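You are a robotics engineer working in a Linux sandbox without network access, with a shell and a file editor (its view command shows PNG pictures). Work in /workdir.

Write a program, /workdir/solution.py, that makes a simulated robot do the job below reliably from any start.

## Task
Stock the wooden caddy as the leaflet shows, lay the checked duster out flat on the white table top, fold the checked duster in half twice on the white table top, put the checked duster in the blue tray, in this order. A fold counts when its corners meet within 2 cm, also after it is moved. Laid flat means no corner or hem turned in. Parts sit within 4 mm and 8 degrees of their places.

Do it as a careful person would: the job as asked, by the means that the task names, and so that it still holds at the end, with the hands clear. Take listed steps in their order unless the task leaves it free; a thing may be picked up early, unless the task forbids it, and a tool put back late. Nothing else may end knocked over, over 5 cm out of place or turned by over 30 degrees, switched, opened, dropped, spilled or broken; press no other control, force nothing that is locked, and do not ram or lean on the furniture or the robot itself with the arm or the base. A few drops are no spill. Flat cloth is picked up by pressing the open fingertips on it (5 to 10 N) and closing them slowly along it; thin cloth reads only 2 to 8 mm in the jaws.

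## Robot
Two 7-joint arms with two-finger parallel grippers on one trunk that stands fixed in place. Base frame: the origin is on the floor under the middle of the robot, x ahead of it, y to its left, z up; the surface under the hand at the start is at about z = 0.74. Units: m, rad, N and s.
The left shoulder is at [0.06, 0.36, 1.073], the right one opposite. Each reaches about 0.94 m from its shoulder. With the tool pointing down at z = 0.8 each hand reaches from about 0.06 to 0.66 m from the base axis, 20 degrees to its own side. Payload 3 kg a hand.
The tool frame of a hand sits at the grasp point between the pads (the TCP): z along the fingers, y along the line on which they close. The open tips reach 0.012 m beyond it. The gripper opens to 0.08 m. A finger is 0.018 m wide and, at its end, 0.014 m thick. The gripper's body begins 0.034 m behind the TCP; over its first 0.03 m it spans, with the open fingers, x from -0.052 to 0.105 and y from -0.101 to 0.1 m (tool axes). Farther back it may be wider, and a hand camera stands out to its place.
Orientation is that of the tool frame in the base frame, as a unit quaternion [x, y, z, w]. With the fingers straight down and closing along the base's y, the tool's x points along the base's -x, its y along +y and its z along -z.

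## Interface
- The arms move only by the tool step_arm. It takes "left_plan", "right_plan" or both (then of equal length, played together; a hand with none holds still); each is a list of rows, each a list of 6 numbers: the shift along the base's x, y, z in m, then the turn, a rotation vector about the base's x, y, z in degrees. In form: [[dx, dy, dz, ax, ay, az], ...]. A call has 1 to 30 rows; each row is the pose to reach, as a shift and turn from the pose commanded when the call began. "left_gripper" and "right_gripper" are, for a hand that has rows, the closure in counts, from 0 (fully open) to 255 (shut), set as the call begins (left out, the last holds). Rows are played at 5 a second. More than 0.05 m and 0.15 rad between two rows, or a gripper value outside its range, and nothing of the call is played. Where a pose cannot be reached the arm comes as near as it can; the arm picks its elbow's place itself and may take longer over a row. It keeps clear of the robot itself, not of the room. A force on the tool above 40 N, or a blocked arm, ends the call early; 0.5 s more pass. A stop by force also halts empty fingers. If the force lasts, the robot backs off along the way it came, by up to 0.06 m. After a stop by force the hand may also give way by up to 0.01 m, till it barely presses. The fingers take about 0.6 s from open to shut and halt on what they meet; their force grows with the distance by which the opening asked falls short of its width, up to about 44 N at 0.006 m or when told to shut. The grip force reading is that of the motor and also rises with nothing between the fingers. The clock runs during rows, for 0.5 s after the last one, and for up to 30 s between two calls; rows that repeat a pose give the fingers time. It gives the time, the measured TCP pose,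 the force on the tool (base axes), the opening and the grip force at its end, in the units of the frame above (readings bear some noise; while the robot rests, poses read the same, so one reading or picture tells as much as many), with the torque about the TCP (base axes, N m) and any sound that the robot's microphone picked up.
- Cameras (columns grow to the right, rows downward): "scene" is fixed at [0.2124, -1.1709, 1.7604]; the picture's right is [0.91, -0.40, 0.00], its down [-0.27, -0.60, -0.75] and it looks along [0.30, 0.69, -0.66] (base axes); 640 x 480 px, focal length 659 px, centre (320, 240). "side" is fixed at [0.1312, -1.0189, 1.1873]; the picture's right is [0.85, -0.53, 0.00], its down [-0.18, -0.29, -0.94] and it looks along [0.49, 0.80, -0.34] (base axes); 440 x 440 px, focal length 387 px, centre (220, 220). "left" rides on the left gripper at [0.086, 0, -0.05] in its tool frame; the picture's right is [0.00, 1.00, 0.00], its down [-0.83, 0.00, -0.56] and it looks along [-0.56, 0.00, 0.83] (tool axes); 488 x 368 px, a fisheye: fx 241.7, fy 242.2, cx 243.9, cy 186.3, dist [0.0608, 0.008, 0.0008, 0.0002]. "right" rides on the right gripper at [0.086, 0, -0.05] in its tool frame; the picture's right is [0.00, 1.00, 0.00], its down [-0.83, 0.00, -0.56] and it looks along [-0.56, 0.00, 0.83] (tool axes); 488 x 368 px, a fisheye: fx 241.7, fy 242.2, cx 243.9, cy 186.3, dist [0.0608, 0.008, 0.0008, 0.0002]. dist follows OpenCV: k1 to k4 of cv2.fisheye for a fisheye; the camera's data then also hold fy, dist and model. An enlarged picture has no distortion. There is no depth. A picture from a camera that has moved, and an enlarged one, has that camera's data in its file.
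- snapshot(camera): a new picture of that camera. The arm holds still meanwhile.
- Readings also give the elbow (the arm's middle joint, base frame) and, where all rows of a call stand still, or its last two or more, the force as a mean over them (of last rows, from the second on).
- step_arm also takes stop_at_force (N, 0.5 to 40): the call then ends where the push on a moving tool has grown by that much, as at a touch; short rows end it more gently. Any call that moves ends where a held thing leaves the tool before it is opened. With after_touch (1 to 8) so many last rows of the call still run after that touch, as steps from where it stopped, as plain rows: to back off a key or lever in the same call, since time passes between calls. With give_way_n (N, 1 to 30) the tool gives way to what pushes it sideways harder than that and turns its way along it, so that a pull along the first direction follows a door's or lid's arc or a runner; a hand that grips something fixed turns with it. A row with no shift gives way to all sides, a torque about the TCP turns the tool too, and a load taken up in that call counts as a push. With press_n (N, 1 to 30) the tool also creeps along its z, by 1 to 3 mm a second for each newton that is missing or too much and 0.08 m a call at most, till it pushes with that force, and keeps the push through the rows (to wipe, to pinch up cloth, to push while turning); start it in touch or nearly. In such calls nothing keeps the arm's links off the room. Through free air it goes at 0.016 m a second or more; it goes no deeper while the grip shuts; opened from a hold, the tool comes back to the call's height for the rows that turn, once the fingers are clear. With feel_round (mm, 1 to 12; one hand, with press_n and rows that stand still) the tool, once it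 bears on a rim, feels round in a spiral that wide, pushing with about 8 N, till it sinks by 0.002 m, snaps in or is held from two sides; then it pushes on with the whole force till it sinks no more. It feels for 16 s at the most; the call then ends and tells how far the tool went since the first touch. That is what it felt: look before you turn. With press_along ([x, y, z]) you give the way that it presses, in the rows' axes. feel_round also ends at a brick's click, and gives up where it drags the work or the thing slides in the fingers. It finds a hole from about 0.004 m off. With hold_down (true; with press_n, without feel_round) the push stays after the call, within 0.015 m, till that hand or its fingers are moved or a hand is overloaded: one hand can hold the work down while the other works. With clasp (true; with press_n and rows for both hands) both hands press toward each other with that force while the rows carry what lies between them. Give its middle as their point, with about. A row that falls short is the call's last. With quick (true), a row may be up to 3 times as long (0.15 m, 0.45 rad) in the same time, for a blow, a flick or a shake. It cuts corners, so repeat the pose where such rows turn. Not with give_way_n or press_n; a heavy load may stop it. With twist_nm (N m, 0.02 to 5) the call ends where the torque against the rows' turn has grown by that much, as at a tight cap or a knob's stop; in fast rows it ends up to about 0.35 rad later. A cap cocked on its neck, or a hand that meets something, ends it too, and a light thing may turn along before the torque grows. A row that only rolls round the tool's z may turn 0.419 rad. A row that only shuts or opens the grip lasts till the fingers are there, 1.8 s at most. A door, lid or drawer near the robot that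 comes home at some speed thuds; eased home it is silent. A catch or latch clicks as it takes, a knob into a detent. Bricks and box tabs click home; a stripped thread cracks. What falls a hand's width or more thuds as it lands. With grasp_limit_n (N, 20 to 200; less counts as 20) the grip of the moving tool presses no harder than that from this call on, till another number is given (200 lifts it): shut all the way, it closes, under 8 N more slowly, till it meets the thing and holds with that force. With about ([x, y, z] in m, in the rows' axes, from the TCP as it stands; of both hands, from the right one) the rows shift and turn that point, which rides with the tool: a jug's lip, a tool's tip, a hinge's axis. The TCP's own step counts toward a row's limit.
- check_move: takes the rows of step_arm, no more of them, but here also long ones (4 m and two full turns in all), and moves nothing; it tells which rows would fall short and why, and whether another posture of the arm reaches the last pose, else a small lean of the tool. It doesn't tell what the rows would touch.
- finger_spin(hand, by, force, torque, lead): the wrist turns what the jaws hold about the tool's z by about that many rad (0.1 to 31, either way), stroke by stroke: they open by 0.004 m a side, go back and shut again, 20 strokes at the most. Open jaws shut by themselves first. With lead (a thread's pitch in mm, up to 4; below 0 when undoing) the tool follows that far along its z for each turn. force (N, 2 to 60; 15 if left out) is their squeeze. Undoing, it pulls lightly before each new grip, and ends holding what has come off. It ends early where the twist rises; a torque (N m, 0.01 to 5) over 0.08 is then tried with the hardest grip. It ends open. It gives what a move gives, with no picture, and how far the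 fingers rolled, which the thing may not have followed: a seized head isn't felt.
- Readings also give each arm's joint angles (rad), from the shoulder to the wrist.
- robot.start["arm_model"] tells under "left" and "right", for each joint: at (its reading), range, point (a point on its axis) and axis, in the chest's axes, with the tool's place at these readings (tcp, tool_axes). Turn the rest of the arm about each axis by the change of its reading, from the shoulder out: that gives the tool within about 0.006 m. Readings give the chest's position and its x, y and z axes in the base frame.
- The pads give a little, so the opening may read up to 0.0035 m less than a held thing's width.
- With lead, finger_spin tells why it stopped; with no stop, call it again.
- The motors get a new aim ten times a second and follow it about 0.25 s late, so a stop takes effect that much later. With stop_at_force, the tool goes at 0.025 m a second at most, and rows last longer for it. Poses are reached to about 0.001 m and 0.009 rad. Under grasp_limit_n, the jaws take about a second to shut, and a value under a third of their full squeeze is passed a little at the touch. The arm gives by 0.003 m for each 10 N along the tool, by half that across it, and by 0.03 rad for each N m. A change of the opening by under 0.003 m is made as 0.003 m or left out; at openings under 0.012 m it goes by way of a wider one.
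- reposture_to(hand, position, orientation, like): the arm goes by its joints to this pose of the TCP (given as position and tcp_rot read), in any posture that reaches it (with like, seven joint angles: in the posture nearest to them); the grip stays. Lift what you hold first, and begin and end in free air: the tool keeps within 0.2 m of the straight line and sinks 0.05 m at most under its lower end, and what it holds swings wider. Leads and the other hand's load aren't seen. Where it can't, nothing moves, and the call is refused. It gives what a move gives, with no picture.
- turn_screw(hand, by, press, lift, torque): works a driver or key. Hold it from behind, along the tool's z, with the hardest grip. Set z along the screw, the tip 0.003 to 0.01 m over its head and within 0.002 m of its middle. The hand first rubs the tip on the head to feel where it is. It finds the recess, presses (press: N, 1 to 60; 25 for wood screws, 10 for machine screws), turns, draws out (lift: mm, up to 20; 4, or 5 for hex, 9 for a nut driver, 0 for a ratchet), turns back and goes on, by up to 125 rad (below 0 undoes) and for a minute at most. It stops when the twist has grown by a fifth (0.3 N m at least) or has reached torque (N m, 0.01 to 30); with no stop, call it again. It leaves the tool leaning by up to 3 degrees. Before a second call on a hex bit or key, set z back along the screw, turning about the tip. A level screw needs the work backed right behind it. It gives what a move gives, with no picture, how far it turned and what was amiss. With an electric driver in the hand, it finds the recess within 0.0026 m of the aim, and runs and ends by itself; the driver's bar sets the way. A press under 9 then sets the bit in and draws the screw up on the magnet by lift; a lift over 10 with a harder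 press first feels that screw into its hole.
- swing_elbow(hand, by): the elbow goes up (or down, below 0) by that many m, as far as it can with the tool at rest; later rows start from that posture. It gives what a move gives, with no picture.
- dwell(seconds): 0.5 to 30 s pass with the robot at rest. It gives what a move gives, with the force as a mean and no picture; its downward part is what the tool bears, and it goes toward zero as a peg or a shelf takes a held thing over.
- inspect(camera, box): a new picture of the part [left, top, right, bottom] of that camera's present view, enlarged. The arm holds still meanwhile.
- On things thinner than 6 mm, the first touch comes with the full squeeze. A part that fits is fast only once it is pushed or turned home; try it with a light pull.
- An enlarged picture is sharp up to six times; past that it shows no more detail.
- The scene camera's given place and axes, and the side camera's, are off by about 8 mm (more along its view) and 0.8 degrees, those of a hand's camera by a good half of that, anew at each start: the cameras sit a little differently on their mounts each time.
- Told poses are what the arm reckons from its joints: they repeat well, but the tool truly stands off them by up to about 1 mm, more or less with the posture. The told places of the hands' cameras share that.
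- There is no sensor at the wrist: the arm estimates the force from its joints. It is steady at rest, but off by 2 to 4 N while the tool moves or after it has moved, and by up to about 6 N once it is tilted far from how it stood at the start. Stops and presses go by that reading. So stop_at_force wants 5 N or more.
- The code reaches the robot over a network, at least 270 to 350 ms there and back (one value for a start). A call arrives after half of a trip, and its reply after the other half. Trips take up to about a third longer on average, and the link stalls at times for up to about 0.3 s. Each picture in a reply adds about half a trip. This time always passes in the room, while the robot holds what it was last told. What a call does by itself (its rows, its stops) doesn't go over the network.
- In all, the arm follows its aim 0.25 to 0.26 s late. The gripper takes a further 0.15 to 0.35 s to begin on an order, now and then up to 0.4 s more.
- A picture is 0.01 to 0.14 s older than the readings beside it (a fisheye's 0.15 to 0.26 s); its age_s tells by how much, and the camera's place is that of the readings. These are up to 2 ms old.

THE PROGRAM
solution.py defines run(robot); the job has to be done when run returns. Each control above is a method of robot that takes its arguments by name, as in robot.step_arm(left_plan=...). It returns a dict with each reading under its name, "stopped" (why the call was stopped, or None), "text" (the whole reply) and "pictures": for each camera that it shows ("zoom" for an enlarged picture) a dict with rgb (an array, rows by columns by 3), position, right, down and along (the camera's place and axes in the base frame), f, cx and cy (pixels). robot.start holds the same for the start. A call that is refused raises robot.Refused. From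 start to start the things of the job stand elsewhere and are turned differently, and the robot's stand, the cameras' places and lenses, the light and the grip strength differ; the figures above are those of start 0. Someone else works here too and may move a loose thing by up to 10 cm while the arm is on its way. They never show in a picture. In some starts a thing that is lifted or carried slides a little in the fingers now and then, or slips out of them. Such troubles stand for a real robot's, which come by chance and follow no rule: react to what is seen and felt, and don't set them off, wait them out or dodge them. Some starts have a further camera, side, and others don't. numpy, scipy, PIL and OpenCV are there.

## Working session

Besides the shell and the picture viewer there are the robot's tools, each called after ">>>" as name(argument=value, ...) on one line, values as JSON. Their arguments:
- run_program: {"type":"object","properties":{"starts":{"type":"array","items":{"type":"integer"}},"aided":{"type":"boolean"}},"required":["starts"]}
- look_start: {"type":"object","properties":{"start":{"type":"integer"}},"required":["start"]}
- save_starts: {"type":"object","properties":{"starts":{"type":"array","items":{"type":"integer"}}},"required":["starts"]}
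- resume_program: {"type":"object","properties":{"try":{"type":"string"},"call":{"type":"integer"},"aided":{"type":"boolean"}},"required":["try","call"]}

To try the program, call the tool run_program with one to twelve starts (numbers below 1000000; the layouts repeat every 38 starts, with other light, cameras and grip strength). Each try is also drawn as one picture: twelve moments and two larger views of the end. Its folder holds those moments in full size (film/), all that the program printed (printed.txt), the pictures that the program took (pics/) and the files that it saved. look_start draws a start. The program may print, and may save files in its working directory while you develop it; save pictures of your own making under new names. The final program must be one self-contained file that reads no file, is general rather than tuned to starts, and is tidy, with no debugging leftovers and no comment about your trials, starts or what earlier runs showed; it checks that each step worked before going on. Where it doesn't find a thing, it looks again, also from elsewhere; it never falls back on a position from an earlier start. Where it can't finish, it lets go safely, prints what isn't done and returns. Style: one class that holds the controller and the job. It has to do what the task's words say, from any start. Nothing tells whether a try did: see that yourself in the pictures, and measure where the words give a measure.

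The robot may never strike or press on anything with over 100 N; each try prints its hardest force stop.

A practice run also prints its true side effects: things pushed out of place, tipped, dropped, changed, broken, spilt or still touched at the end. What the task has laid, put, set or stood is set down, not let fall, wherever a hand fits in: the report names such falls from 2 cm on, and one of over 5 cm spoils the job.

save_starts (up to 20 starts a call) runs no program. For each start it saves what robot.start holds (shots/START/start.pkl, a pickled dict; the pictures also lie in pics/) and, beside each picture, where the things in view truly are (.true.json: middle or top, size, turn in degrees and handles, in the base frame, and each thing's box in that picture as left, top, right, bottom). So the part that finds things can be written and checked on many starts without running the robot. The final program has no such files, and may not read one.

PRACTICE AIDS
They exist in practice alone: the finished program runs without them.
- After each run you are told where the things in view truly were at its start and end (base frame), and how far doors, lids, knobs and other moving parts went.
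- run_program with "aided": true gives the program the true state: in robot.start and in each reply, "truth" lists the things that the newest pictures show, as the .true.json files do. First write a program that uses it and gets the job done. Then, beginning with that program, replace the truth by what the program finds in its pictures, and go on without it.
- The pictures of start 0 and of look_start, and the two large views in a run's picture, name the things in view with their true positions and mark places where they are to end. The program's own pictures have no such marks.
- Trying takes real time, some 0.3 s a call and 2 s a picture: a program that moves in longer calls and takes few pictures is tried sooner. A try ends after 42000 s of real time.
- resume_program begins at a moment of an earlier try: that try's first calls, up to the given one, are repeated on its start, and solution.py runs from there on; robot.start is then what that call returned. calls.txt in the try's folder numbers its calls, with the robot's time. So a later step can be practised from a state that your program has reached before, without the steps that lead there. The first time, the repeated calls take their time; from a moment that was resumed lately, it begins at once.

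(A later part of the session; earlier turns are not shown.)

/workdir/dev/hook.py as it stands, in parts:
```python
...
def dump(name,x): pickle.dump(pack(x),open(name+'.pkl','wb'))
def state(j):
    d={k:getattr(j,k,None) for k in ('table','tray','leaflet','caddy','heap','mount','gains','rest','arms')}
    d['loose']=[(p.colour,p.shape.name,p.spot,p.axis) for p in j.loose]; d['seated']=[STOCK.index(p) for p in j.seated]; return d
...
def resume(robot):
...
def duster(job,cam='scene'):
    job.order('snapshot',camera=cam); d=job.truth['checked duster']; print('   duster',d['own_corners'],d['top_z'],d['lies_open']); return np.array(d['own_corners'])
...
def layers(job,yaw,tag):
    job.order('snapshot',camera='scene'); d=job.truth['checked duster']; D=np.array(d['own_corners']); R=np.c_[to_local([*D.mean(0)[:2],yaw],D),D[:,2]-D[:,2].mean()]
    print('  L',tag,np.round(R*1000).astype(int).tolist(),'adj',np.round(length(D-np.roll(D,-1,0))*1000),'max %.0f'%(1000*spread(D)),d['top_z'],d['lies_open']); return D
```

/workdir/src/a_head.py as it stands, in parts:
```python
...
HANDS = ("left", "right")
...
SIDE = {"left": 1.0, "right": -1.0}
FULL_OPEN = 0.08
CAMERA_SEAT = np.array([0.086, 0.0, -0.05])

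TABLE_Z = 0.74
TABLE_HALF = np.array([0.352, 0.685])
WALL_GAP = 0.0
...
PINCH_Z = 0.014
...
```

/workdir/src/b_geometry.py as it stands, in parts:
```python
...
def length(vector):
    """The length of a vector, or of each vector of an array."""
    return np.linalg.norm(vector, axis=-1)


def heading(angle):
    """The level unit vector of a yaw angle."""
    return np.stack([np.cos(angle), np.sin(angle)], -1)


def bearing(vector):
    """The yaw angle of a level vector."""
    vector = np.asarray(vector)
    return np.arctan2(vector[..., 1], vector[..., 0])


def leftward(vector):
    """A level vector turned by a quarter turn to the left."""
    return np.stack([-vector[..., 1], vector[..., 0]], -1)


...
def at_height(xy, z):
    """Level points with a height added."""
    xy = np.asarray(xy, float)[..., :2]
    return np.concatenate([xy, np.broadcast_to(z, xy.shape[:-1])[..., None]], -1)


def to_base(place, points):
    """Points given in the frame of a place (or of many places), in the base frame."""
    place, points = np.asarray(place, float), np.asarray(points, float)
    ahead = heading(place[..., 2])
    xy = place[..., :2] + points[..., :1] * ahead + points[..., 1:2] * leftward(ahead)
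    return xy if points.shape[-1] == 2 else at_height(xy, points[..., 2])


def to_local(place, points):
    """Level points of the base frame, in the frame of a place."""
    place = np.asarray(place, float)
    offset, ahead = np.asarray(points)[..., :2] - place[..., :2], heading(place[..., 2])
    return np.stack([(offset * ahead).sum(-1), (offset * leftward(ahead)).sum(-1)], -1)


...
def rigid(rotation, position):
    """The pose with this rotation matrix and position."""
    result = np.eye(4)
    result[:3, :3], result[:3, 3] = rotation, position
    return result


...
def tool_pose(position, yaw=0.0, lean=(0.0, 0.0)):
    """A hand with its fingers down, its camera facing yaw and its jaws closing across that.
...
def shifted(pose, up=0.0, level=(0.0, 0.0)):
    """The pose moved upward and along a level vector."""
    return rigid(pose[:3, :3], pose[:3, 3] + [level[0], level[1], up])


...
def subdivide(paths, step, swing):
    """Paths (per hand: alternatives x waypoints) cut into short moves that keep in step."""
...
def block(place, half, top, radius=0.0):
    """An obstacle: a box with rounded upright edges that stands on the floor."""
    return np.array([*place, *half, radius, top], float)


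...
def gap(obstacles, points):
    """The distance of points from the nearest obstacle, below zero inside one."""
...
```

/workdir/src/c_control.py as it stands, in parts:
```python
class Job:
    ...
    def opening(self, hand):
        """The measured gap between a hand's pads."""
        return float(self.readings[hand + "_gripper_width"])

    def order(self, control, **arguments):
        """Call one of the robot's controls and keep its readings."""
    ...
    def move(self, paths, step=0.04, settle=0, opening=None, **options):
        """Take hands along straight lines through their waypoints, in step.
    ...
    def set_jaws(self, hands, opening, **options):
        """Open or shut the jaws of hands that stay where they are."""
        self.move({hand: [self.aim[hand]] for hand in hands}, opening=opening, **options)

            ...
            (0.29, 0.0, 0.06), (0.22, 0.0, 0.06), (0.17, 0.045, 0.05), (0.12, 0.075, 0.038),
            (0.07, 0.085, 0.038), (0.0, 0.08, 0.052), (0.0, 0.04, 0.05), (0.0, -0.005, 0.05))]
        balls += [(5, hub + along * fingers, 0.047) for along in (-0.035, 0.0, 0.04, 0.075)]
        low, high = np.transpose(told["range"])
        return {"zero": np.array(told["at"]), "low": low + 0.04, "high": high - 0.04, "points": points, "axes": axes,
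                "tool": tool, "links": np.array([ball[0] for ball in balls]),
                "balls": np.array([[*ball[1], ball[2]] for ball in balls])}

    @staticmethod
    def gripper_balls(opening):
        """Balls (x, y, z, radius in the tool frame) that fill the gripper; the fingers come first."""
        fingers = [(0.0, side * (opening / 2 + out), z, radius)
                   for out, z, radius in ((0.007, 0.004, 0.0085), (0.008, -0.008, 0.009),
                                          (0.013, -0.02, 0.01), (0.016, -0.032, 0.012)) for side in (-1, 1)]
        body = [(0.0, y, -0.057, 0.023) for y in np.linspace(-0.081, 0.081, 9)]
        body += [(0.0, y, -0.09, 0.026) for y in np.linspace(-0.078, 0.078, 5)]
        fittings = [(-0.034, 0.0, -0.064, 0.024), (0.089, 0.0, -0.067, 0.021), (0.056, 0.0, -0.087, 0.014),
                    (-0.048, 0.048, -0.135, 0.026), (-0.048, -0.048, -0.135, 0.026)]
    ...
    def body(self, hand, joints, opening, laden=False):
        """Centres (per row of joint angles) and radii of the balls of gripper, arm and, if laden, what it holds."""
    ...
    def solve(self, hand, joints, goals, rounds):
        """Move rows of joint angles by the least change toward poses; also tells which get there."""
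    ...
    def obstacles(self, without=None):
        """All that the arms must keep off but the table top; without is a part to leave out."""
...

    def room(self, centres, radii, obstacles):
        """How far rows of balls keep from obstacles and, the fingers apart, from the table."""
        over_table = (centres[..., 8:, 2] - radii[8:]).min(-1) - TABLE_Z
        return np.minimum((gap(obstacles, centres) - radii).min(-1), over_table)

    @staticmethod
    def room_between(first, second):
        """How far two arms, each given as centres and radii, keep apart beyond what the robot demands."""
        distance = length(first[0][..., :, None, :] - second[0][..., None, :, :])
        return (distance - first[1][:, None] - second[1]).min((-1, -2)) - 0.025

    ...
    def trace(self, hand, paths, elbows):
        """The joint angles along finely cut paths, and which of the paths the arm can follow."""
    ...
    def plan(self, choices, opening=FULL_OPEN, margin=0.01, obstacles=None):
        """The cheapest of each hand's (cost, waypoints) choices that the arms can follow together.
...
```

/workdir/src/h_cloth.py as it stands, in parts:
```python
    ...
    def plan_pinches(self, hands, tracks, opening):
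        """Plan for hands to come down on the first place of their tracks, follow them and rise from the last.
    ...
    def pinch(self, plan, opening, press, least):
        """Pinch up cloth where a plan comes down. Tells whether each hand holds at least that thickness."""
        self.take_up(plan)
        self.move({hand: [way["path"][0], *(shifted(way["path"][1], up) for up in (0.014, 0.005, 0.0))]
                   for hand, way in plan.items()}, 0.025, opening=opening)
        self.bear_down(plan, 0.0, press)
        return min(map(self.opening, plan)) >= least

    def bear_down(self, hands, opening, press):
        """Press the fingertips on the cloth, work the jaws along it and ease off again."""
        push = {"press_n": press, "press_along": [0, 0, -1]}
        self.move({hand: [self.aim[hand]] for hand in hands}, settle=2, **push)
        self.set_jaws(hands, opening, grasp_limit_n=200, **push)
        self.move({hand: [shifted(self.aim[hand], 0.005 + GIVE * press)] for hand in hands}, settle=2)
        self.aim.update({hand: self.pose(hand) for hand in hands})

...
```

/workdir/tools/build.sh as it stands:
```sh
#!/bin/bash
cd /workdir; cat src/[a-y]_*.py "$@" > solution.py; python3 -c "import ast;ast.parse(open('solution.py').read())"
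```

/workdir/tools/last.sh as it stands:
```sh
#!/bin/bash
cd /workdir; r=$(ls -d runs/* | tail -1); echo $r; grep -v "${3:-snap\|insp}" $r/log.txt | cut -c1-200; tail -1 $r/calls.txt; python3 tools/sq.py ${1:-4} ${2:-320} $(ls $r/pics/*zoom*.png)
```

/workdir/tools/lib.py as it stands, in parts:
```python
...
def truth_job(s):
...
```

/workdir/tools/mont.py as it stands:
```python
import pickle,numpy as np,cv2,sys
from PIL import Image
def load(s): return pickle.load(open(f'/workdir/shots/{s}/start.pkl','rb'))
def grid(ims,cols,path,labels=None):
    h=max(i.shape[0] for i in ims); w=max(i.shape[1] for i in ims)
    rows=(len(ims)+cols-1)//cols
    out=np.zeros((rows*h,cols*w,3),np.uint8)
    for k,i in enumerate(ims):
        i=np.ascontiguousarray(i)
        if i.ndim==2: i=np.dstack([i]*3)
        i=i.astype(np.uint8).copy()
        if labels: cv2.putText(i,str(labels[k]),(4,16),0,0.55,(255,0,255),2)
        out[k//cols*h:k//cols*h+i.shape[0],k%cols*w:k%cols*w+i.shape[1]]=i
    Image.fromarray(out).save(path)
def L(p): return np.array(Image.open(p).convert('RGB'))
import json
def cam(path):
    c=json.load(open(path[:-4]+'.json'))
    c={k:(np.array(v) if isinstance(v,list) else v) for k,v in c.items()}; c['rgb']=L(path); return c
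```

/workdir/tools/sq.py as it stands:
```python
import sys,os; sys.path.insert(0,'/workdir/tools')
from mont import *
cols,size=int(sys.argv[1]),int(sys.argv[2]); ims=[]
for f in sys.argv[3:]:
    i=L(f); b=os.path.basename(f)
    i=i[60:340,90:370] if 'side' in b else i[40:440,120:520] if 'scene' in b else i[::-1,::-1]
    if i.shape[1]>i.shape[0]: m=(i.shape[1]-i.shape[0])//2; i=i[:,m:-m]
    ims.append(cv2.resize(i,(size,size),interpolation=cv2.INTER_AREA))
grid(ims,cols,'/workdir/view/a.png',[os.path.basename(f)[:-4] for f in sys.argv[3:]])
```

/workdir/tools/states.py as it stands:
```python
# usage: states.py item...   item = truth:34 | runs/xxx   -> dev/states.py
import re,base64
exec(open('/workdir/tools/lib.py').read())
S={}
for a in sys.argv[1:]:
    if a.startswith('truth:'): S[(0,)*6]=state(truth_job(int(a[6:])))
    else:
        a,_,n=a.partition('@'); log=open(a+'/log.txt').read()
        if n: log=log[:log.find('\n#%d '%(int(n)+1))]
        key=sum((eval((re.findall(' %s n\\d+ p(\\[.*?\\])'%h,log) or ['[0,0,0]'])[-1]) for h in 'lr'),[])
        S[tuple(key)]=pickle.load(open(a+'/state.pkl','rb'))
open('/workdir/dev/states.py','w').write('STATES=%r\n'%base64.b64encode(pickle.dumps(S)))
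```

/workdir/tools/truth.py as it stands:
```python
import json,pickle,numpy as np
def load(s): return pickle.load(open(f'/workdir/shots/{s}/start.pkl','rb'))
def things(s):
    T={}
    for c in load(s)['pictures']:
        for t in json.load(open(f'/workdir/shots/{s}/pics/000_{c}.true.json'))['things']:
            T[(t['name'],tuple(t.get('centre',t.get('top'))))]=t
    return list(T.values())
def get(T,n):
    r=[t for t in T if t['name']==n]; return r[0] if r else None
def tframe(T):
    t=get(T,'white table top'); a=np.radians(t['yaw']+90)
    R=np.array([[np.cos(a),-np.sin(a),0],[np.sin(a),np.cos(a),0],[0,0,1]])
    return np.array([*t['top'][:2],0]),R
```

View /workdir/view/a.png

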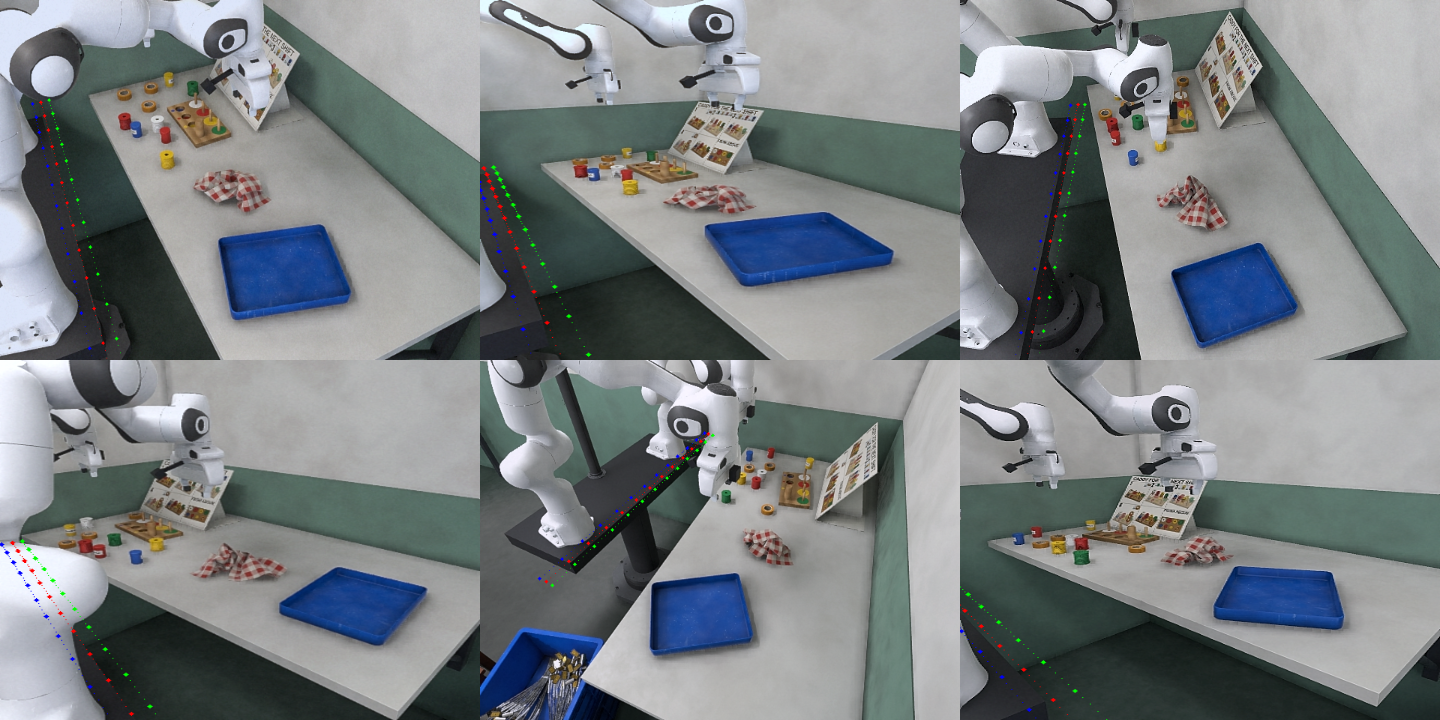

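```bash
cd /workdir && python3 - <<'E'
s=open('src/c_control.py').read()
old=s[s.index('    def room(self'):s.index('    @staticmethod\n    def room_between')]
new='''    def room(self, centres, radii, obstacles):
        """How far rows of balls keep from obstacles, from the robot's stand and, the fingers apart, from the table."""
        tops = gap([block(self.table, TABLE_HALF, TABLE_Z), block((0, 0, 0), STAND_HALF, TABLE_Z + 0.01)], centres) - radii
        columns = [block([*arm["points"][0, :2], 0], (0, 0), arm["points"][0, 2] - 0.1, COLUMN_RADIUS)
                   for arm in self.arms.values()]
        return np.minimum((gap([*obstacles, *columns], centres) - radii).min(-1), tops[..., 8:].min(-1))

'''
open('src/c_control.py','w').write(s.replace(old,new))
s=open('src/a_head.py').read()
open('src/a_head.py','w').write(s.replace("CAMERA_SEAT = np.array([0.086, 0.0, -0.05])\n","CAMERA_SEAT = np.array([0.086, 0.0, -0.05])\nSTAND_HALF = np.array([0.165, 0.51])\nCOLUMN_RADIUS = 0.1\n"))
E
cat > /tmp/p2.py <<'E'
exec(open('/workdir/tools/lib.py').read())
Ls=pickle.load(open('/tmp/layouts.pkl','rb'))
j=truth_job(34)
def pose(p,yaw,pitch,flip,lean):
    T=tool_pose([0,0,0],yaw+np.pi/2+flip,lean*heading(yaw+np.pi/2+flip))
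    return rigid(Rotation.from_rotvec(-pitch*at_height(leftward(heading(yaw)),0)).as_matrix()@T[:3,:3],p)
for n in (sys.argv[1:] and map(int,sys.argv[1:])) or range(0,38,3):
    d=Ls[n]; j.table,j.tray,j.caddy,j.leaflet=d['table'],None,None,d['leaflet']; j.loose=[]
    out=[]
    for v in (-0.2,-0.1,0,0.1):
        c=to_base(j.table,[-0.36,v]); yaw=j.table[2]; best='-'
        for e in (15,25,35,45,55):
            ch={}
            for h in HANDS:
                p=lambda x,z:to_base([*c,yaw],[x,SIDE[h]*0.083,TABLE_Z+z]); P=np.radians(90-e)
                ch[h]=[(abs(l),[pose(p(0,0.08),yaw,P,f,l),pose(p(0,0.005),yaw,P,f,l),pose(p(0.16,0.12),yaw,0.3,f,l),pose(p(0.3,0.03),yaw,-0.3,f,l)]) for f in (0,np.pi) for l in (0,0.2,-0.2,0.4,-0.4,0.6,-0.6)]
            pl=j.plan(ch,0.03,0.005)
            if pl: best='%d(%d,%d)'%(e,pl['left']['index'],pl['right']['index']); break
        out.append('%.2f,%.2f:%s'%(*c,best))
    print(n,'yaw %.2f'%j.table[2],*out,flush=True)
E
python3 /tmp/p2.py
```

```text
0 yaw 0.03 0.37,-0.31:- 0.37,-0.21:- 0.36,-0.11:- 0.36,-0.01:-
3 yaw 0.07 0.45,-0.30:- 0.45,-0.20:- 0.44,-0.10:- 0.43,0.00:-
6 yaw -0.19 0.33,-0.29:- 0.35,-0.19:- 0.37,-0.09:- 0.39,0.01:-
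9 yaw -0.17 0.34,-0.12:- 0.36,-0.02:- 0.38,0.07:- 0.40,0.17:-
12 yaw -0.14 0.34,-0.26:- 0.35,-0.16:- 0.37,-0.06:- 0.38,0.04:-
15 yaw -0.05 0.43,-0.22:- 0.43,-0.12:- 0.44,-0.02:- 0.44,0.08:-
18 yaw 0.07 0.32,-0.19:- 0.32,-0.09:- 0.31,0.01:- 0.30,0.11:-
21 yaw -0.05 0.37,-0.21:- 0.38,-0.11:- 0.38,-0.01:- 0.39,0.09:-
24 yaw -0.19 0.27,-0.30:- 0.29,-0.20:- 0.31,-0.10:- 0.33,-0.00:-
27 yaw 0.21 0.40,-0.01:- 0.38,0.09:- 0.36,0.19:- 0.34,0.28:-
30 yaw -0.16 0.31,-0.36:- 0.32,-0.26:- 0.34,-0.16:- 0.35,-0.06:-
33 yaw 0.00 0.47,-0.27:- 0.47,-0.17:- 0.47,-0.07:- 0.47,0.03:-
36 yaw 0.21 0.35,-0.09:- 0.33,0.01:- 0.31,0.10:- 0.29,0.20:-
```

```bash
cd /workdir && cat > /tmp/p3.py <<'E'
exec(open('/tmp/p2.py').read().split('for n in')[0])
d=Ls[0]; j.table,j.tray,j.caddy,j.leaflet=d['table'],None,None,d['leaflet']; j.loose=[]
print(j.arms['left']['low'],j.arms['left']['high'],j.arms['right']['low'],j.arms['right']['high'])
rng=np.random.default_rng(0); c=np.array([0.36,0.0]); yaw=0
for e in (15,25,35,45,60):
  B={}
  for h in HANDS:
    arm=j.arms[h]; B[h]=[]
    for f in (0,np.pi):
      for l in (0,0.3,-0.3,0.6,-0.6):
        T=pose(to_base([*c,yaw],[0,SIDE[h]*0.083,0.745]),yaw,np.radians(90-e),f,l)
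        q,ok=j.solve(h,rng.uniform(arm['low'],arm['high'],(60,7)),np.tile(T,(60,1,1)),40); q=q[ok]
        co,ok2=j.trace(h,np.tile(T,(3,1,1,1)),np.array([0,-0.7,0.7]))
        if len(q):
            b=j.body(h,q,0.03); r=j.room(*b,j.obstacles()); k=np.abs(q[:,2]).argmin()
            if h=='left' and l in (0,0.3,-0.3): print(e,h,round(f),l,len(q),'room %.3f'%r.max(),ok2,np.round(q[k],2),'miny %.3f'%(b[0][...,1]-b[1]).min(1).max())
        elif h=='left': print(e,round(f),l,'none')
E
python3 /tmp/p3.py
```

```text
[-2.8223 -1.6879 -2.8223  0.1447 -2.8223 -0.536  -3.6077] [2.8223 1.6879 2.8223 2.9969 2.8223 3.0841 2.0369] [-2.8223 -1.6879 -2.8223  0.1447 -2.8223 -0.536  -3.6077] [2.8223 1.6879 2.8223 2.9969 2.8223 3.0841 2.0369]
15 left 0 0 26 room -0.014 [ True  True  True] [ 1.32  0.66 -0.13  2.56 -1.96  1.26 -1.46] miny -0.027
15 left 0 0.3 20 room -0.013 [ True  True  True] [ 1.14  0.69  0.05  2.43 -1.65  1.35 -1.67] miny -0.043
15 left 0 -0.3 31 room -0.013 [ True False  True] [ 1.28  0.67 -0.15  2.67 -2.34  1.38 -1.29] miny -0.003
15 left 3 0 25 room -0.013 [ True  True  True] [ 1.3   0.66 -0.11  2.56 -1.96  1.27  1.67] miny 0.009
15 left 3 0.3 16 room -0.013 [ True False  True] [ 0.95  0.66  0.1   2.69 -2.44  1.51  1.74] miny 0.046
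15 left 3 -0.3 17 room -0.013 [ True  True  True] [ 1.49  0.72 -0.26  2.43 -1.53  1.15  1.47] miny -0.036
25 left 0 0 23 room -0.017 [ True  True  True] [ 1.41  0.59 -0.29  2.58 -2.01  0.99 -1.49] miny -0.027
25 left 0 0.3 31 room -0.017 [ True  True  True] [ 1.55  0.65 -0.39  2.47 -1.53  0.92 -1.78] miny -0.043
25 left 0 -0.3 24 room -0.017 [False False  True] [ 1.08  0.55 -0.07  2.69 -2.49  1.21 -1.34] miny -0.003
25 left 3 0 26 room -0.017 [ True  True  True] [ 0.89  0.56  0.16  2.6  -2.1   1.22  1.54] miny 0.009
25 left 3 0.3 15 room -0.017 [False False  True] [ 1.31  0.58 -0.25  2.68 -2.45  1.14  1.89] miny 0.045
25 left 3 -0.3 24 room -0.017 [ True  True  True] [ 0.47  0.73  0.59  2.49 -1.85  1.51  1.3 ] miny -0.036
35 left 0 0 35 room -0.020 [ True  True  True] [ 0.14  0.66  0.72  2.64 -2.26  1.28 -1.87] miny -0.027
35 left 0 0.3 21 room -0.020 [ True  True  True] [ 1.27  0.54 -0.21  2.49 -1.61  0.88 -1.91] miny -0.042
35 left 0 -0.3 18 room -0.020 [False False  True] [ 1.08  0.48 -0.14  2.67 -2.59  0.96 -1.3 ] miny -0.003
35 left 3 0 34 room -0.020 [ True  True  True] [ 0.98  0.49 -0.    2.6  -2.12  0.93  1.51] miny 0.009
35 left 3 0.3 6 room -0.020 [False False False] [ 1.44  0.54 -0.43  2.65 -2.57  0.87  1.99] miny 0.045
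35 left 3 -0.3 31 room -0.020 [ True  True  True] [ 1.08  0.53 -0.03  2.49 -1.65  0.96  1.23] miny -0.036
45 left 0 0 33 room -0.022 [ True  True  True] [ 0.53  0.46  0.32  2.59 -2.16  0.83 -1.81] miny -0.027
45 left 0 0.3 27 room -0.022 [ True  True  True] [ 0.97  0.48  0.    2.5  -1.62  0.81 -2.07] miny -0.043
45 left 0 -0.3 18 room -0.022 [False False False] [ 0.36  0.46  0.39  2.65 -2.68  0.84 -1.53] miny -0.003
45 0 -0.6 none
45 left 3 0 26 room -0.022 [ True  True  True] [ 0.19  0.54  0.62  2.61 -2.19  0.96  1.23] miny 0.009
45 left 3 0.3 12 room -0.022 [False False False] [ 1.32  0.48 -0.41  2.61 -2.72  0.67  2.04] miny 0.045
45 left 3 -0.3 32 room -0.022 [ True  True  True] [ 0.41  0.56  0.53  2.51 -1.74  1.06  1.04] miny -0.036
45 3 0.6 none
60 left 0 0 35 room -0.025 [ True  True  True] [ 1.32  0.66 -0.19  2.67  0.8  -0.53  1.99] miny -0.027
60 left 0 0.3 40 room -0.026 [ True  True  True] [ 1.45  0.83 -0.26  2.14  2.26 -0.51  0.61] miny -0.043
60 left 0 -0.3 31 room -0.027 [False False False] [ 0.2   0.48  0.44  2.54 -2.72  0.48 -1.55] miny -0.003
60 left 3 0 30 room -0.025 [ True  True  True] [ 0.65  0.43  0.09  2.52 -2.07  0.43  1.19] miny 0.009
60 left 3 0.3 20 room -0.027 [False False False] [-0.08  0.56  0.67  2.57 -2.65  0.55  1.39] miny 0.045
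60 left 3 -0.3 34 room -0.026 [ True  True  True] [ 0.63  0.46  0.22  2.49 -1.5   0.68  0.75] miny -0.036
```

```bash
cd /workdir && cat > /tmp/p4.py <<'E'
exec(open('/tmp/p2.py').read().split('for n in')[0])
d=Ls[0]; j.table,j.tray,j.caddy,j.leaflet=d['table'],None,None,d['leaflet']; j.loose=[]
T=pose(np.array([0.36,0.083,0.745]),0,np.radians(55),0,0); co,ok=j.trace('left',T[None,None],np.array([0.])); c,r=j.body('left',co[:,0],0.03)
for o in j.obstacles()+[block(j.table,TABLE_HALF,TABLE_Z),block((0,0,0),STAND_HALF,0.75)]:
    g=(gap([o],c)-r)[0]
    if g.min()<0.03: print(o,g.argmin(),g.min())
print(j.room(c,r,j.obstacles()))
E
python3 /tmp/p4.py; grep -n "def caddy_obstacles" -A22 src/e_parts.py
```

```text
[ 0.723  -0.097   0.0349  0.352   0.685   0.      0.82  ] 0 -0.019888606705392824
[ 0.723  -0.097   0.0349  0.352   0.685   0.      0.74  ] 1 0.005333454973441072
[-0.0199]
3:    def caddy_obstacles(self, without=None):
4-        """The caddy and the parts as obstacles; till the caddy is found, the whole table counts as that high."""
5-        if self.caddy is None:
6-            return [block(self.table, TABLE_HALF, POST_Z)]
7-        return [block(self.caddy, BOARD_HALF, BOARD_Z),
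8-                block([*to_base(self.caddy, POST_XY), 0.0], (0, 0), POST_Z, POST_RADIUS),
9-                *(block([*to_base(self.caddy, part.spot)[:2], 0.0], (0, 0), PEG_Z, PEG_RADIUS)
10-                  for part in STOCK if part.shape is SPOOL),
11-                *(block_of(part) for part in self.loose + self.in_caddy() if part is not without),
12-                *([] if self.heap is None else [self.heap])]
13-
14-    def in_caddy(self):
15-        """The parts that are seated, with their spots in the base frame."""
16-        return [part._replace(spot=to_base(self.caddy, part.spot)) for part in self.seated]
17-
18-    def find_caddy(self, views, places):
19-        """Find the caddy by its pattern of colours, searching from places. Tells whether it was seen."""
20-        marks = {"amber": [at_height(grid([-0.06, 0.0, 0.06], [-0.118, -0.06, 0.005, 0.063, 0.118]), BOARD_Z)]}
21-        for part in STOCK[:-3]:
22-            z = part.spot[2] + part.shape.height if part in self.seated else (part.spot[2] + BOARD_Z) / 2
23-            marks.setdefault(part.colour, []).append(circle([*part.spot[:2], z], 0.016 if part.shape.bore else 0.006, 6))
24-        layers = [(view, tint(view["image"], colour), np.vstack(points))
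25-                  for colour, points in marks.items() for view in views if colour != "white"]
```

```bash
cd /workdir && sed -i "s/=d\['table'\],None,None,/=d['table'],None,d['caddy'],/" /tmp/p2.py && python3 /tmp/p2.py
```

```text
0 yaw 0.03 0.37,-0.31:- 0.37,-0.21:45(8,13) 0.36,-0.11:45(7,13) 0.36,-0.01:-
3 yaw 0.07 0.45,-0.30:- 0.45,-0.20:- 0.44,-0.10:- 0.43,0.00:-
6 yaw -0.19 0.33,-0.29:- 0.35,-0.19:- 0.37,-0.09:- 0.39,0.01:-
9 yaw -0.17 0.34,-0.12:- 0.36,-0.02:45(7,1) 0.38,0.07:35(7,1) 0.40,0.17:15(6,0)
12 yaw -0.14 0.34,-0.26:- 0.35,-0.16:- 0.37,-0.06:35(7,1) 0.38,0.04:-
15 yaw -0.05 0.43,-0.22:- 0.43,-0.12:- 0.44,-0.02:- 0.44,0.08:-
18 yaw 0.07 0.32,-0.19:- 0.32,-0.09:55(7,13) 0.31,0.01:- 0.30,0.11:-
21 yaw -0.05 0.37,-0.21:- 0.38,-0.11:- 0.38,-0.01:- 0.39,0.09:45(7,1)
24 yaw -0.19 0.27,-0.30:- 0.29,-0.20:- 0.31,-0.10:- 0.33,-0.00:55(7,1)
27 yaw 0.21 0.40,-0.01:55(7,13) 0.38,0.09:- 0.36,0.19:- 0.34,0.28:-
30 yaw -0.16 0.31,-0.36:- 0.32,-0.26:- 0.34,-0.16:- 0.35,-0.06:35(7,1)
33 yaw 0.00 0.47,-0.27:- 0.47,-0.17:- 0.47,-0.07:- 0.47,0.03:-
36 yaw 0.21 0.35,-0.09:25(7,13) 0.33,0.01:55(8,0) 0.31,0.10:- 0.29,0.20:-
```

```bash
cd /workdir && cat > /tmp/p5.py <<'E'
exec(open('/tmp/p2.py').read().split('for n in')[0])
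for n,v in ((3,0.1),(6,0.1),(21,0.0)):
  d=Ls[n]; j.table,j.tray,j.caddy,j.leaflet=d['table'],None,d['caddy'],d['leaflet']; j.loose=[]
  c=to_base(j.table,[-0.36,v]); yaw=j.table[2]; e=30; P=np.radians(90-e); B={}
  print(n,c,to_local(j.table,j.caddy))
  for h in HANDS:
    p=lambda x,z:to_base([*c,yaw],[x,SIDE[h]*0.083,TABLE_Z+z]); B[h]=[]
    for f in (0,np.pi):
      for l in (-0.3,0,0.3):
        path=np.array([pose(p(0,0.005),yaw,P,f,l),pose(p(0.16,0.12),yaw,0.5,f,l),pose(p(0.3,0.03),yaw,0,f,l)])
        fine=subdivide({h:np.array([path]*3)},0.06,0.2)[h]; co,ok=j.trace(h,fine,np.array([0,-0.7,0.7]))
        o=[]
        for k in range(3):
            if ok[k]:
                b=j.body(h,co[k],0.03); o.append('%.3f'%j.room(*b,j.obstacles()).min()); B[h].append((b,round(f),l,k))
            else: o.append('-')
        print(' ',h,round(f),l,o,np.round(co[0,0],1),np.round(co[0,-1],1))
  R=[(j.room_between(a[0],b[0]).min(),j.room_between(a[0],b[0]).argmin(),a[1:],b[1:]) for a in B['left'] for b in B['right']]
  print(sorted(R)[-3:])
E
python3 /tmp/p5.py | sed 's/np.float64//g; s/np.int64//g'
```

```text
3 [0.4339 0.0036] [-0.0044  0.3672]
  left 0 -0.3 ['-', '-', '-'] [ 1.2  0.9 -0.2  2.7  0.5 -0.5  2. ] [ 1.2  0.9 -0.2  2.7  0.5 -0.5  2. ]
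  left 0 0 ['-', '-', '-'] [ 1.6  0.7 -0.7  2.4 -2.1  0.6 -1.4] [ 1.6  0.7 -0.7  2.4 -2.1  0.6 -1.4]
  left 0 0.3 ['-', '-', '-'] [ 1.6  0.7 -0.6  2.4 -1.5  0.7 -1.9] [ 1.6  0.7 -0.6  2.4 -1.5  0.7 -1.9]
  left 3 -0.3 ['0.027', '0.027', '0.027'] [ 1.6  0.7 -0.6  2.4 -1.5  0.7  1.2] [ 0.5  1.  -0.1  1.3 -0.2  1.  -0.9]
  left 3 0 ['-', '0.009', '0.009'] [ 1.6  0.7 -0.7  2.4 -2.1  0.6  1.7] [ 1.6  0.7 -0.7  2.4 -2.1  0.6  1.7]
  left 3 0.3 ['-', '-', '-'] [ 2.1  1.6 -0.8  2.7  0.3 -0.5  0.2] [ 2.1  1.6 -0.8  2.7  0.3 -0.5  0.2]
  right 0 -0.3 ['0.027', '0.027', '0.027'] [ 1.6  0.8 -0.7  2.4 -1.7  0.6  1.3] [ 0.5  1.1 -0.1  1.1 -0.2  1.1 -1. ]
  right 0 0 ['-', '-', '0.030'] [ 2.2  1.7 -1.   2.6 -0.2 -0.5  0.5] [ 2.2  1.7 -1.   2.6 -0.2 -0.5  0.5]
  right 0 0.3 ['-', '-', '-'] [ 1.9  1.4 -0.7  2.7  0.3 -0.5 -0.2] [ 1.9  1.4 -0.7  2.7  0.3 -0.5 -0.2]
  right 3 -0.3 ['-', '-', '-'] [ 1.1  0.9 -0.2  2.8  0.3 -0.5  2. ] [ 1.1  0.9 -0.2  2.8  0.3 -0.5  2. ]
  right 3 0 ['-', '-', '-'] [ 1.5  0.7 -0.6  2.4 -2.3  0.7 -1.4] [ 1.5  0.7 -0.6  2.4 -2.3  0.7 -1.4]
  right 3 0.3 ['-', '-', '-'] [ 1.6  0.8 -0.7  2.4 -1.7  0.6 -1.8] [ 1.6  0.8 -0.7  2.4 -1.7  0.6 -1.8]
[((-0.04477982618281457), (7), (3, 0, 2), (0, -0.3, 2)), ((-0.011114950231894447), (7), (3, 0, 1), (0, 0, 2)), ((-0.0071319986342618345), (4), (3, 0, 2), (0, 0, 2))]
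6 [0.3897 0.0079] [-0.0049  0.4076]
  left 0 -0.3 ['-', '-', '-'] [ 1.1  0.9 -0.3  2.9  0.2 -0.5  2. ] [ 1.1  0.9 -0.3  2.9  0.2 -0.5  2. ]
  left 0 0 ['-', '-', '-'] [ 1.4  1.  -0.3  2.7  0.7 -0.5  2. ] [ 1.4  1.  -0.3  2.7  0.7 -0.5  2. ]
  left 0 0.3 ['-', '-', '-'] [ 1.7  0.7 -0.6  2.5 -1.9  0.7 -1.7] [ 1.7  0.7 -0.6  2.5 -1.9  0.7 -1.7]
  left 3 -0.3 ['0.027', '0.027', '0.027'] [ 1.7  0.7 -0.6  2.5 -1.9  0.7  1.5] [ 0.6  1.  -0.1  1.3 -0.2  1.  -1.1]
  left 3 0 ['-', '-', '-'] [ 2.3  1.7 -0.9  2.7 -0.  -0.5  0.4] [ 2.3  1.7 -0.9  2.7 -0.  -0.5  0.4]
  left 3 0.3 ['-', '-', '-'] [ 1.7  1.1 -0.6  2.9  0.3 -0.5 -0.5] [ 1.7  1.1 -0.6  2.9  0.3 -0.5 -0.5]
  right 0 -0.3 ['0.027', '0.027', '0.027'] [ 1.6  0.7 -0.5  2.4 -1.2  0.8  1.2] [ 0.5  0.8 -0.2  1.6 -0.2  0.9 -0.8]
  right 0 0 ['0.030', '-', '0.030'] [ 1.7  0.7 -0.6  2.5 -1.7  0.7  1.5] [ 0.2  0.8  0.1  1.8 -0.2  0.6 -0.9]
  right 0 0.3 ['-', '-', '-'] [ 1.6  0.6 -0.5  2.6 -2.2  0.8  1.9] [ 1.6  0.6 -0.5  2.6 -2.2  0.8  1.9]
  right 3 -0.3 ['-', '-', '-'] [ 1.6  0.6 -0.5  2.6 -2.2  0.8 -1.2] [ 1.6  0.6 -0.5  2.6 -2.2  0.8 -1.2]
  right 3 0 ['-', '-', '-'] [ 1.7  0.7 -0.6  2.5 -1.7  0.7 -1.6] [ 1.7  0.7 -0.6  2.5 -1.7  0.7 -1.6]
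  right 3 0.3 ['-', '-', '-'] [ 1.6  0.7 -0.5  2.4 -1.2  0.8 -2. ] [ 1.6  0.7 -0.5  2.4 -1.2  0.8 -2. ]
[((-0.04208652071932859), (7), (3, -0.3, 1), (0, 0, 2)), ((-0.041321003146880315), (7), (3, -0.3, 0), (0, 0, 2)), ((-0.03894059399194332), (3), (3, -0.3, 2), (0, 0, 2))]
21 [ 0.3845 -0.0092] [-0.0677  0.3549]
  left 0 -0.3 ['-', '-', '-'] [ 1.2  0.9 -0.2  2.9  0.5 -0.5  2. ] [ 1.2  0.9 -0.2  2.9  0.5 -0.5  2. ]
  left 0 0 ['-', '-', '-'] [ 1.7  0.7 -0.6  2.5 -2.1  0.7 -1.4] [ 1.7  0.7 -0.6  2.5 -2.1  0.7 -1.4]
  left 0 0.3 ['-', '-', '-'] [ 1.7  0.7 -0.6  2.4 -1.6  0.7 -1.8] [ 1.7  0.7 -0.6  2.4 -1.6  0.7 -1.8]
  left 3 -0.3 ['0.027', '0.027', '0.027'] [ 1.7  0.7 -0.6  2.4 -1.6  0.7  1.3] [ 0.6  0.9 -0.1  1.4 -0.2  0.9 -1. ]
  left 3 0 ['-', '-', '0.030'] [ 1.7  0.7 -0.6  2.5 -2.1  0.7  1.7] [ 1.7  0.7 -0.6  2.5 -2.1  0.7  1.7]
  left 3 0.3 ['-', '-', '-'] [ 2.2  1.6 -0.8  2.7  0.3 -0.5  0.2] [ 2.2  1.6 -0.8  2.7  0.3 -0.5  0.2]
  right 0 -0.3 ['0.027', '0.027', '0.027'] [ 1.6  0.7 -0.5  2.5 -1.5  0.8  1.3] [ 0.6  0.9 -0.1  1.5 -0.2  0.9 -0.9]
  right 0 0 ['-', '-', '0.030'] [ 1.7  0.7 -0.6  2.5 -2.   0.7  1.7] [ 1.7  0.7 -0.6  2.5 -2.   0.7  1.7]
  right 0 0.3 ['-', '-', '-'] [ 2.4  1.7 -0.8  2.8  0.2 -0.5  0.5] [ 2.4  1.7 -0.8  2.8  0.2 -0.5  0.5]
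  right 3 -0.3 ['-', '-', '-'] [ 2.4  1.7 -0.8  2.8  0.1 -0.5 -2.6] [ 2.4  1.7 -0.8  2.8  0.1 -0.5 -2.6]
  right 3 0 ['-', '-', '-'] [ 1.7  0.7 -0.6  2.5 -2.   0.7 -1.4] [ 1.7  0.7 -0.6  2.5 -2.   0.7 -1.4]
  right 3 0.3 ['-', '-', '-'] [ 1.6  0.7 -0.5  2.5 -1.5  0.8 -1.9] [ 1.6  0.7 -0.5  2.5 -1.5  0.8 -1.9]
[((-0.0389400619738002), (3), (3, -0.3, 2), (0, 0, 2)), ((-0.03893977852920052), (3), (3, 0, 2), (0, -0.3, 2)), ((-0.0070075100858831944), (4), (3, 0, 2), (0, 0, 2))]
```

```bash
cd /workdir && cat > dev/c9.py <<'E'
def run(robot):
    job=resume(robot)
    def pics(b=[144,118,344,318]):
        for h in HANDS: job.order('inspect',camera=h,box=b)
    try:
        D=duster(job); a,b=(D[0,:2]+D[3,:2])/2,(D[1,:2]+D[2,:2])/2; w=0.204; yaw=bearing(b-a); hang=length(a-b)/2; inset=0.02; op=0.07; z0=TABLE_Z+PINCH_Z
        hold=np.array([*to_base([*(a+b)/2,yaw],[0,-w/2]),yaw]); edge=np.array([*to_base(job.table,[-0.352,-0.06]),job.table[2]])
        def row(x,z,e=edge): return [*to_base(e,[x,0,e[2]]),z]
        rows=np.array([[*hold,z0+0.004],row(0,z0+hang+0.01,hold),row(-0.05,z0+hang+0.01),row(-0.05,z0+0.03),row(0.0,z0+0.012),row(hang+0.02,z0+0.012)])
        plan=job.plan_pinches(HANDS,[np.c_[to_base(rows[:,:3],[0,s*(w/2-inset)]),rows[:,2]+np.pi/2,rows[:,3]] for s in (1,-1)],op)
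        layers(job,hold[2],'before')
        print('pinch',job.pinch(plan,op,10,0.0015)); layers(job,hold[2],'pinched')
        job.move({hand: way["path"][2:5] for hand, way in plan.items()}, 0.02, settle=4); layers(job,edge[2],'hang'); pics()
        job.move({hand: way["path"][5:7] for hand, way in plan.items()}, 0.015); layers(job,edge[2],'laid'); pics()
        job.set_jaws(plan,0.024); layers(job,edge[2],'opened'); d=heading(edge[2])
        job.move({h:[shifted(job.aim[h],0.006),shifted(job.aim[h],0.006,0.05*d)] for h in plan},0.01); layers(job,edge[2],'swept'); pics()
        job.move({h:[shifted(job.aim[h],0.06),shifted(job.aim[h],0.08,-0.1*d)] for h in plan},0.025); layers(job,edge[2],'free'); pics([114,58,374,318]); print('edge',edge)
    except Exception: traceback.print_exc(file=sys.stdout)
    dump('state',state(job))
E
tools/build.sh dev/hook.py dev/states.py dev/c9.py
```

```text
(no output)
```

>>> resume_program(try="024_start34", call=92, aided=true)

```text
start 34: the program ran to its end; ended at 226 s after 28 calls; force stops 0; side effects: none; picture: runs/036_start34/film.png
truly, at the start (base frame, m): wooden caddy middle [0.583, 0.498, 0.78], turned -84.0 degrees; white sleeving spool middle [0.422, 0.678, 0.762], turned 2.0 degrees; red sleeving spool middle [0.338, 0.407, 0.762], turned 130.0 degrees; yellow sleeving spool middle [0.523, 0.293, 0.762], turned 134.0 degrees; green sleeving spool middle [0.435, 0.422, 0.762], turned 30.0 degrees; blue terminal pot middle [0.426, 0.219, 0.764], turned 130.0 degrees; red terminal pot middle [0.356, 0.329, 0.764], turned -94.0 degrees; yellow terminal pot middle [0.347, 0.612, 0.764], turned -7.0 degrees; amber tape roll middle [0.303, 0.492, 0.749], turned 161.0 degrees;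 amber tape roll middle [0.389, 0.544, 0.749], turned -90.0 degrees; amber tape roll middle [0.62, 0.704, 0.749], turned -160.0 degrees; checked duster middle [0.631, 0.011, 0.766], its own corners [[0.51, 0.058, 0.741], [0.594, 0.01, 0.741], [0.739, -0.057, 0.741], [0.566, -0.049, 0.743]], 21% lying open; white table top top [0.691, 0.121, 0.74], turned -77.0 degrees; tray top [0.722, -0.334, 0.744], turned -72.0 degrees
truly, at the end (base frame, m): wooden caddy middle [0.583, 0.498, 0.78], turned -84.0 degrees; white sleeving spool middle [0.422, 0.678, 0.762], turned 2.0 degrees; red sleeving spool middle [0.338, 0.407, 0.762], turned 130.0 degrees; yellow sleeving spool middle [0.523, 0.293, 0.762], turned 134.0 degrees; green sleeving spool middle [0.435, 0.422, 0.762], turned 30.0 degrees; blue terminal pot middle [0.424, 0.219, 0.764], turned 130.0 degrees; red terminal pot middle [0.356, 0.329, 0.764], turned -94.0 degrees; yellow terminal pot middle [0.347, 0.612, 0.764], turned -7.0 degrees; amber tape roll middle [0.303, 0.492, 0.749], turned 161.0 degrees; amber tape roll middle [0.389, 0.544, 0.749], turned -90.0 degrees; amber tape roll middle [0.62, 0.704, 0.749], turned -160.0 degrees; checked duster middle [0.485, 0.017, 0.744], its own corners [[0.389, 0.099, 0.745], [0.396, 0.094, 0.743], [0.393, 0.101, 0.741], [0.389, 0.098, 0.746]], 25% lying open; white table top top [0.691, 0.121, 0.74], turned -77.0 degrees; tray top [0.722, -0.339, 0.744], turned -73.0 degrees; blue tray middle [0.722, -0.339, 0.757], turned -73.0 degrees
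```

```bash
cd /workdir && tools/last.sh 4 320 '^#\|MOVED'
```

```text
runs/036_start34
   duster [[0.443, 0.036, 0.741], [0.71, 0.196, 0.741], [0.711, 0.204, 0.745], [0.443, 0.046, 0.744]] 0.755 0.5
  L before [[-158, -4, -2], [153, -3, -2], [158, 3, 2], [-153, 4, 1]] adj [311.   9. 311.  10.] max 316 0.755 0.5
pinch True
  L pinched [[-124, 1, -2], [120, -7, -2], [124, 0, 1], [-121, 5, 2]] adj [244.   9. 245.   6.] max 248 0.779 0.41
  L hang [[-7, 0, -3], [4, -5, 2], [23, 3, -1], [-20, 2, 2]] adj [13. 21. 44. 14.] max 44 0.802 0.07
  L laid [[-3, 1, 1], [3, -4, -1], [2, 2, -3], [-3, 0, 2]] adj [8. 7. 7. 1.] max 8 0.784 0.21
  L opened [[-2, 2, 1], [3, -5, -1], [2, 3, -3], [-3, 1, 2]] adj [9. 8. 7. 1.] max 9 0.781 0.22
  L swept [[-2, 2, 1], [3, -5, -1], [2, 3, -3], [-3, 1, 2]] adj [9. 8. 7. 1.] max 9 0.757 0.25
  L free [[-2, 2, 1], [3, -5, -1], [2, 3, -3], [-3, 1, 2]] adj [9. 8. 7. 1.] max 9 0.757 0.25
edge [ 0.3615 -0.0166  0.2269]
120 225.5 s inspect
```

View /workdir/view/a.png

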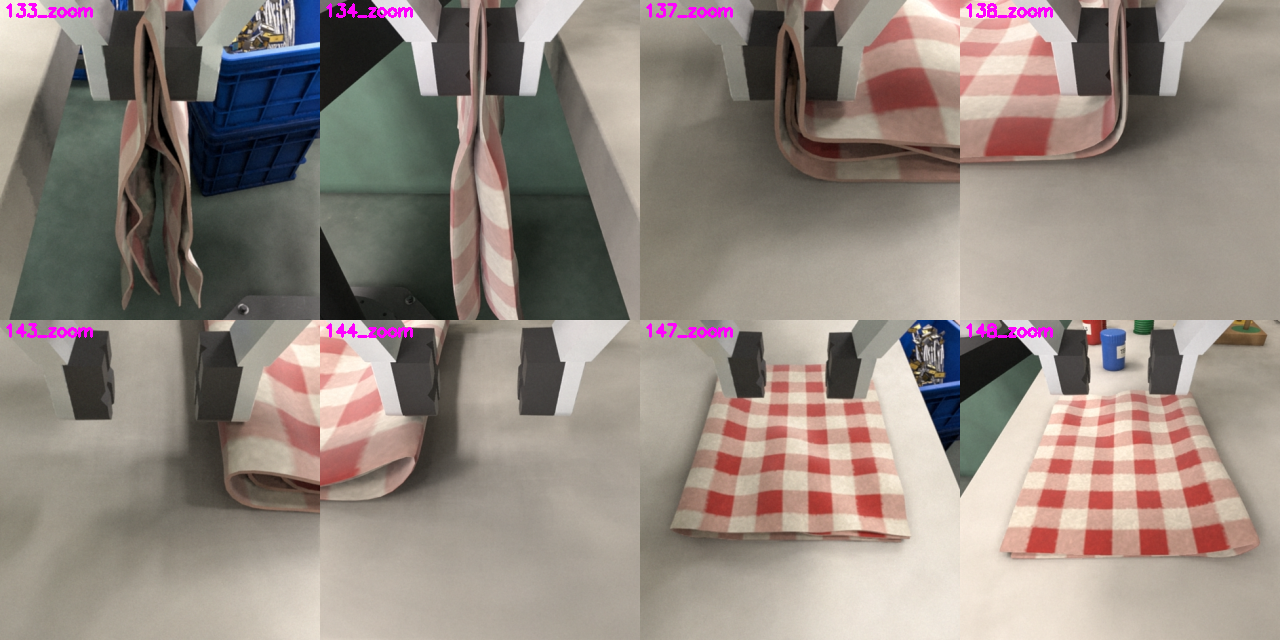

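```bash
cd /workdir && cat > dev/c10.py <<'E'
def run(robot):
    job=resume(robot); job.tray=np.array([0.722,-0.339,np.radians(17)]); h='right'
    def pics(b=[114,88,374,348]): job.order('inspect',camera=h,box=b)
    try:
        D=duster(job); w=0.204; yaw=job.table[2]; op=0.076; m=0.052; z0=TABLE_Z+PINCH_Z; hang=0.155-m
        mid=to_base([*D.mean(0)[:2],yaw],[0.0775,-w/2]); yaw+=END*np.pi
        hold=np.array([*to_base([*mid,yaw],[0.0775-m,0]),yaw]); ey=job.tray[2]+END*np.pi
        end=np.array([*to_base([*job.tray[:2],ey],[0.06,0]),ey])
        def row(x,z,e=end): return [*to_base(e,[x,0,e[2]]),z]
        rows=np.array([[*hold,z0+0.005],row(-0.4*hang,z0+0.6*hang,hold),row(-0.8*hang,z0+hang+0.05,hold),row(-0.17,z0+hang+0.05),row(-0.17,z0+hang),row(-0.11,z0+0.65*hang),row(-0.05,z0+0.3*hang),row(0.015,z0+0.025),row(0,z0+0.009)])
        plan=job.plan_pinches([h],[rows+[0,0,np.pi/2,0]],op); P=plan[h]['path']
        layers(job,hold[2],'before')
        print('pinch',job.pinch(plan,op,14,0.0015),job.opening(h)); layers(job,hold[2],'pinched'); pics()
        job.move({h:P[2:5]},0.02,settle=3); layers(job,ey,'hang'); pics(); job.order('inspect',camera='side',box=[100,100,340,340]); print(job.opening(h))
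        job.move({h:P[5:9]},0.015); layers(job,ey,'laid'); pics()
        job.move({h:P[9:10]},0.008); job.bear_down([h],op,14); layers(job,ey,'opened'); pics()
        job.move({h:[shifted(job.aim[h],0.08)]},0.025); layers(job,ey,'free'); pics([84,28,404,348])
    except Exception: traceback.print_exc(file=sys.stdout)
    dump('state',state(job))
END=1
E
tools/build.sh dev/hook.py dev/states.py dev/c10.py
```

```text
(no output)
```

>>> resume_program(try="036_start34", call=120, aided=true)

```text
start 34: the program ran to its end; ended at 267 s after 27 calls; force stops 0; side effects: none; picture: runs/037_start34/film.png
truly, at the start (base frame, m): wooden caddy middle [0.583, 0.498, 0.78], turned -84.0 degrees; white sleeving spool middle [0.422, 0.678, 0.762], turned 2.0 degrees; red sleeving spool middle [0.338, 0.407, 0.762], turned 130.0 degrees; yellow sleeving spool middle [0.523, 0.293, 0.762], turned 134.0 degrees; green sleeving spool middle [0.435, 0.422, 0.762], turned 30.0 degrees; blue terminal pot middle [0.426, 0.219, 0.764], turned 130.0 degrees; red terminal pot middle [0.356, 0.329, 0.764], turned -94.0 degrees; yellow terminal pot middle [0.347, 0.612, 0.764], turned -7.0 degrees; amber tape roll middle [0.303, 0.492, 0.749], turned 161.0 degrees; amber tape roll middle [0.389, 0.544, 0.749], turned -90.0 degrees; amber tape roll middle [0.62, 0.704, 0.749], turned -160.0 degrees; checked duster middle [0.631, 0.011, 0.766], its own corners [[0.51, 0.058, 0.741], [0.594, 0.01, 0.741], [0.739, -0.057, 0.741], [0.566, -0.049, 0.743]], 21% lying open; white table top top [0.691, 0.121, 0.74], turned -77.0 degrees; tray top [0.722, -0.334, 0.744], turned -72.0 degrees
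truly, at the end (base frame, m): wooden caddy middle [0.583, 0.498, 0.78], turned -84.0 degrees; white sleeving spool middle [0.422, 0.678, 0.762], turned 2.0 degrees; red sleeving spool middle [0.338, 0.407, 0.762], turned 130.0 degrees; yellow sleeving spool middle [0.523, 0.293, 0.762], turned 134.0 degrees; green sleeving spool middle [0.435, 0.422, 0.762], turned 30.0 degrees; blue terminal pot middle [0.424, 0.219, 0.764], turned 130.0 degrees; red terminal pot middle [0.356, 0.329, 0.764], turned -94.0 degrees; yellow terminal pot middle [0.347, 0.612, 0.764], turned -7.0 degrees; amber tape roll middle [0.303, 0.492, 0.749], turned 161.0 degrees; amber tape roll middle [0.389, 0.544, 0.749], turned -90.0 degrees; amber tape roll middle [0.62, 0.704, 0.749], turned -160.0 degrees; checked duster middle [0.723, -0.333, 0.759], its own corners [[0.708, -0.281, 0.745], [0.711, -0.28, 0.747], [0.701, -0.227, 0.747], [0.699, -0.308, 0.746]], 22% lying open; white table top top [0.691, 0.121, 0.74], turned -77.0 degrees; tray top [0.722, -0.339, 0.744], turned -73.0 degrees; blue tray middle [0.722, -0.339, 0.757], turned -73.0 degrees
```

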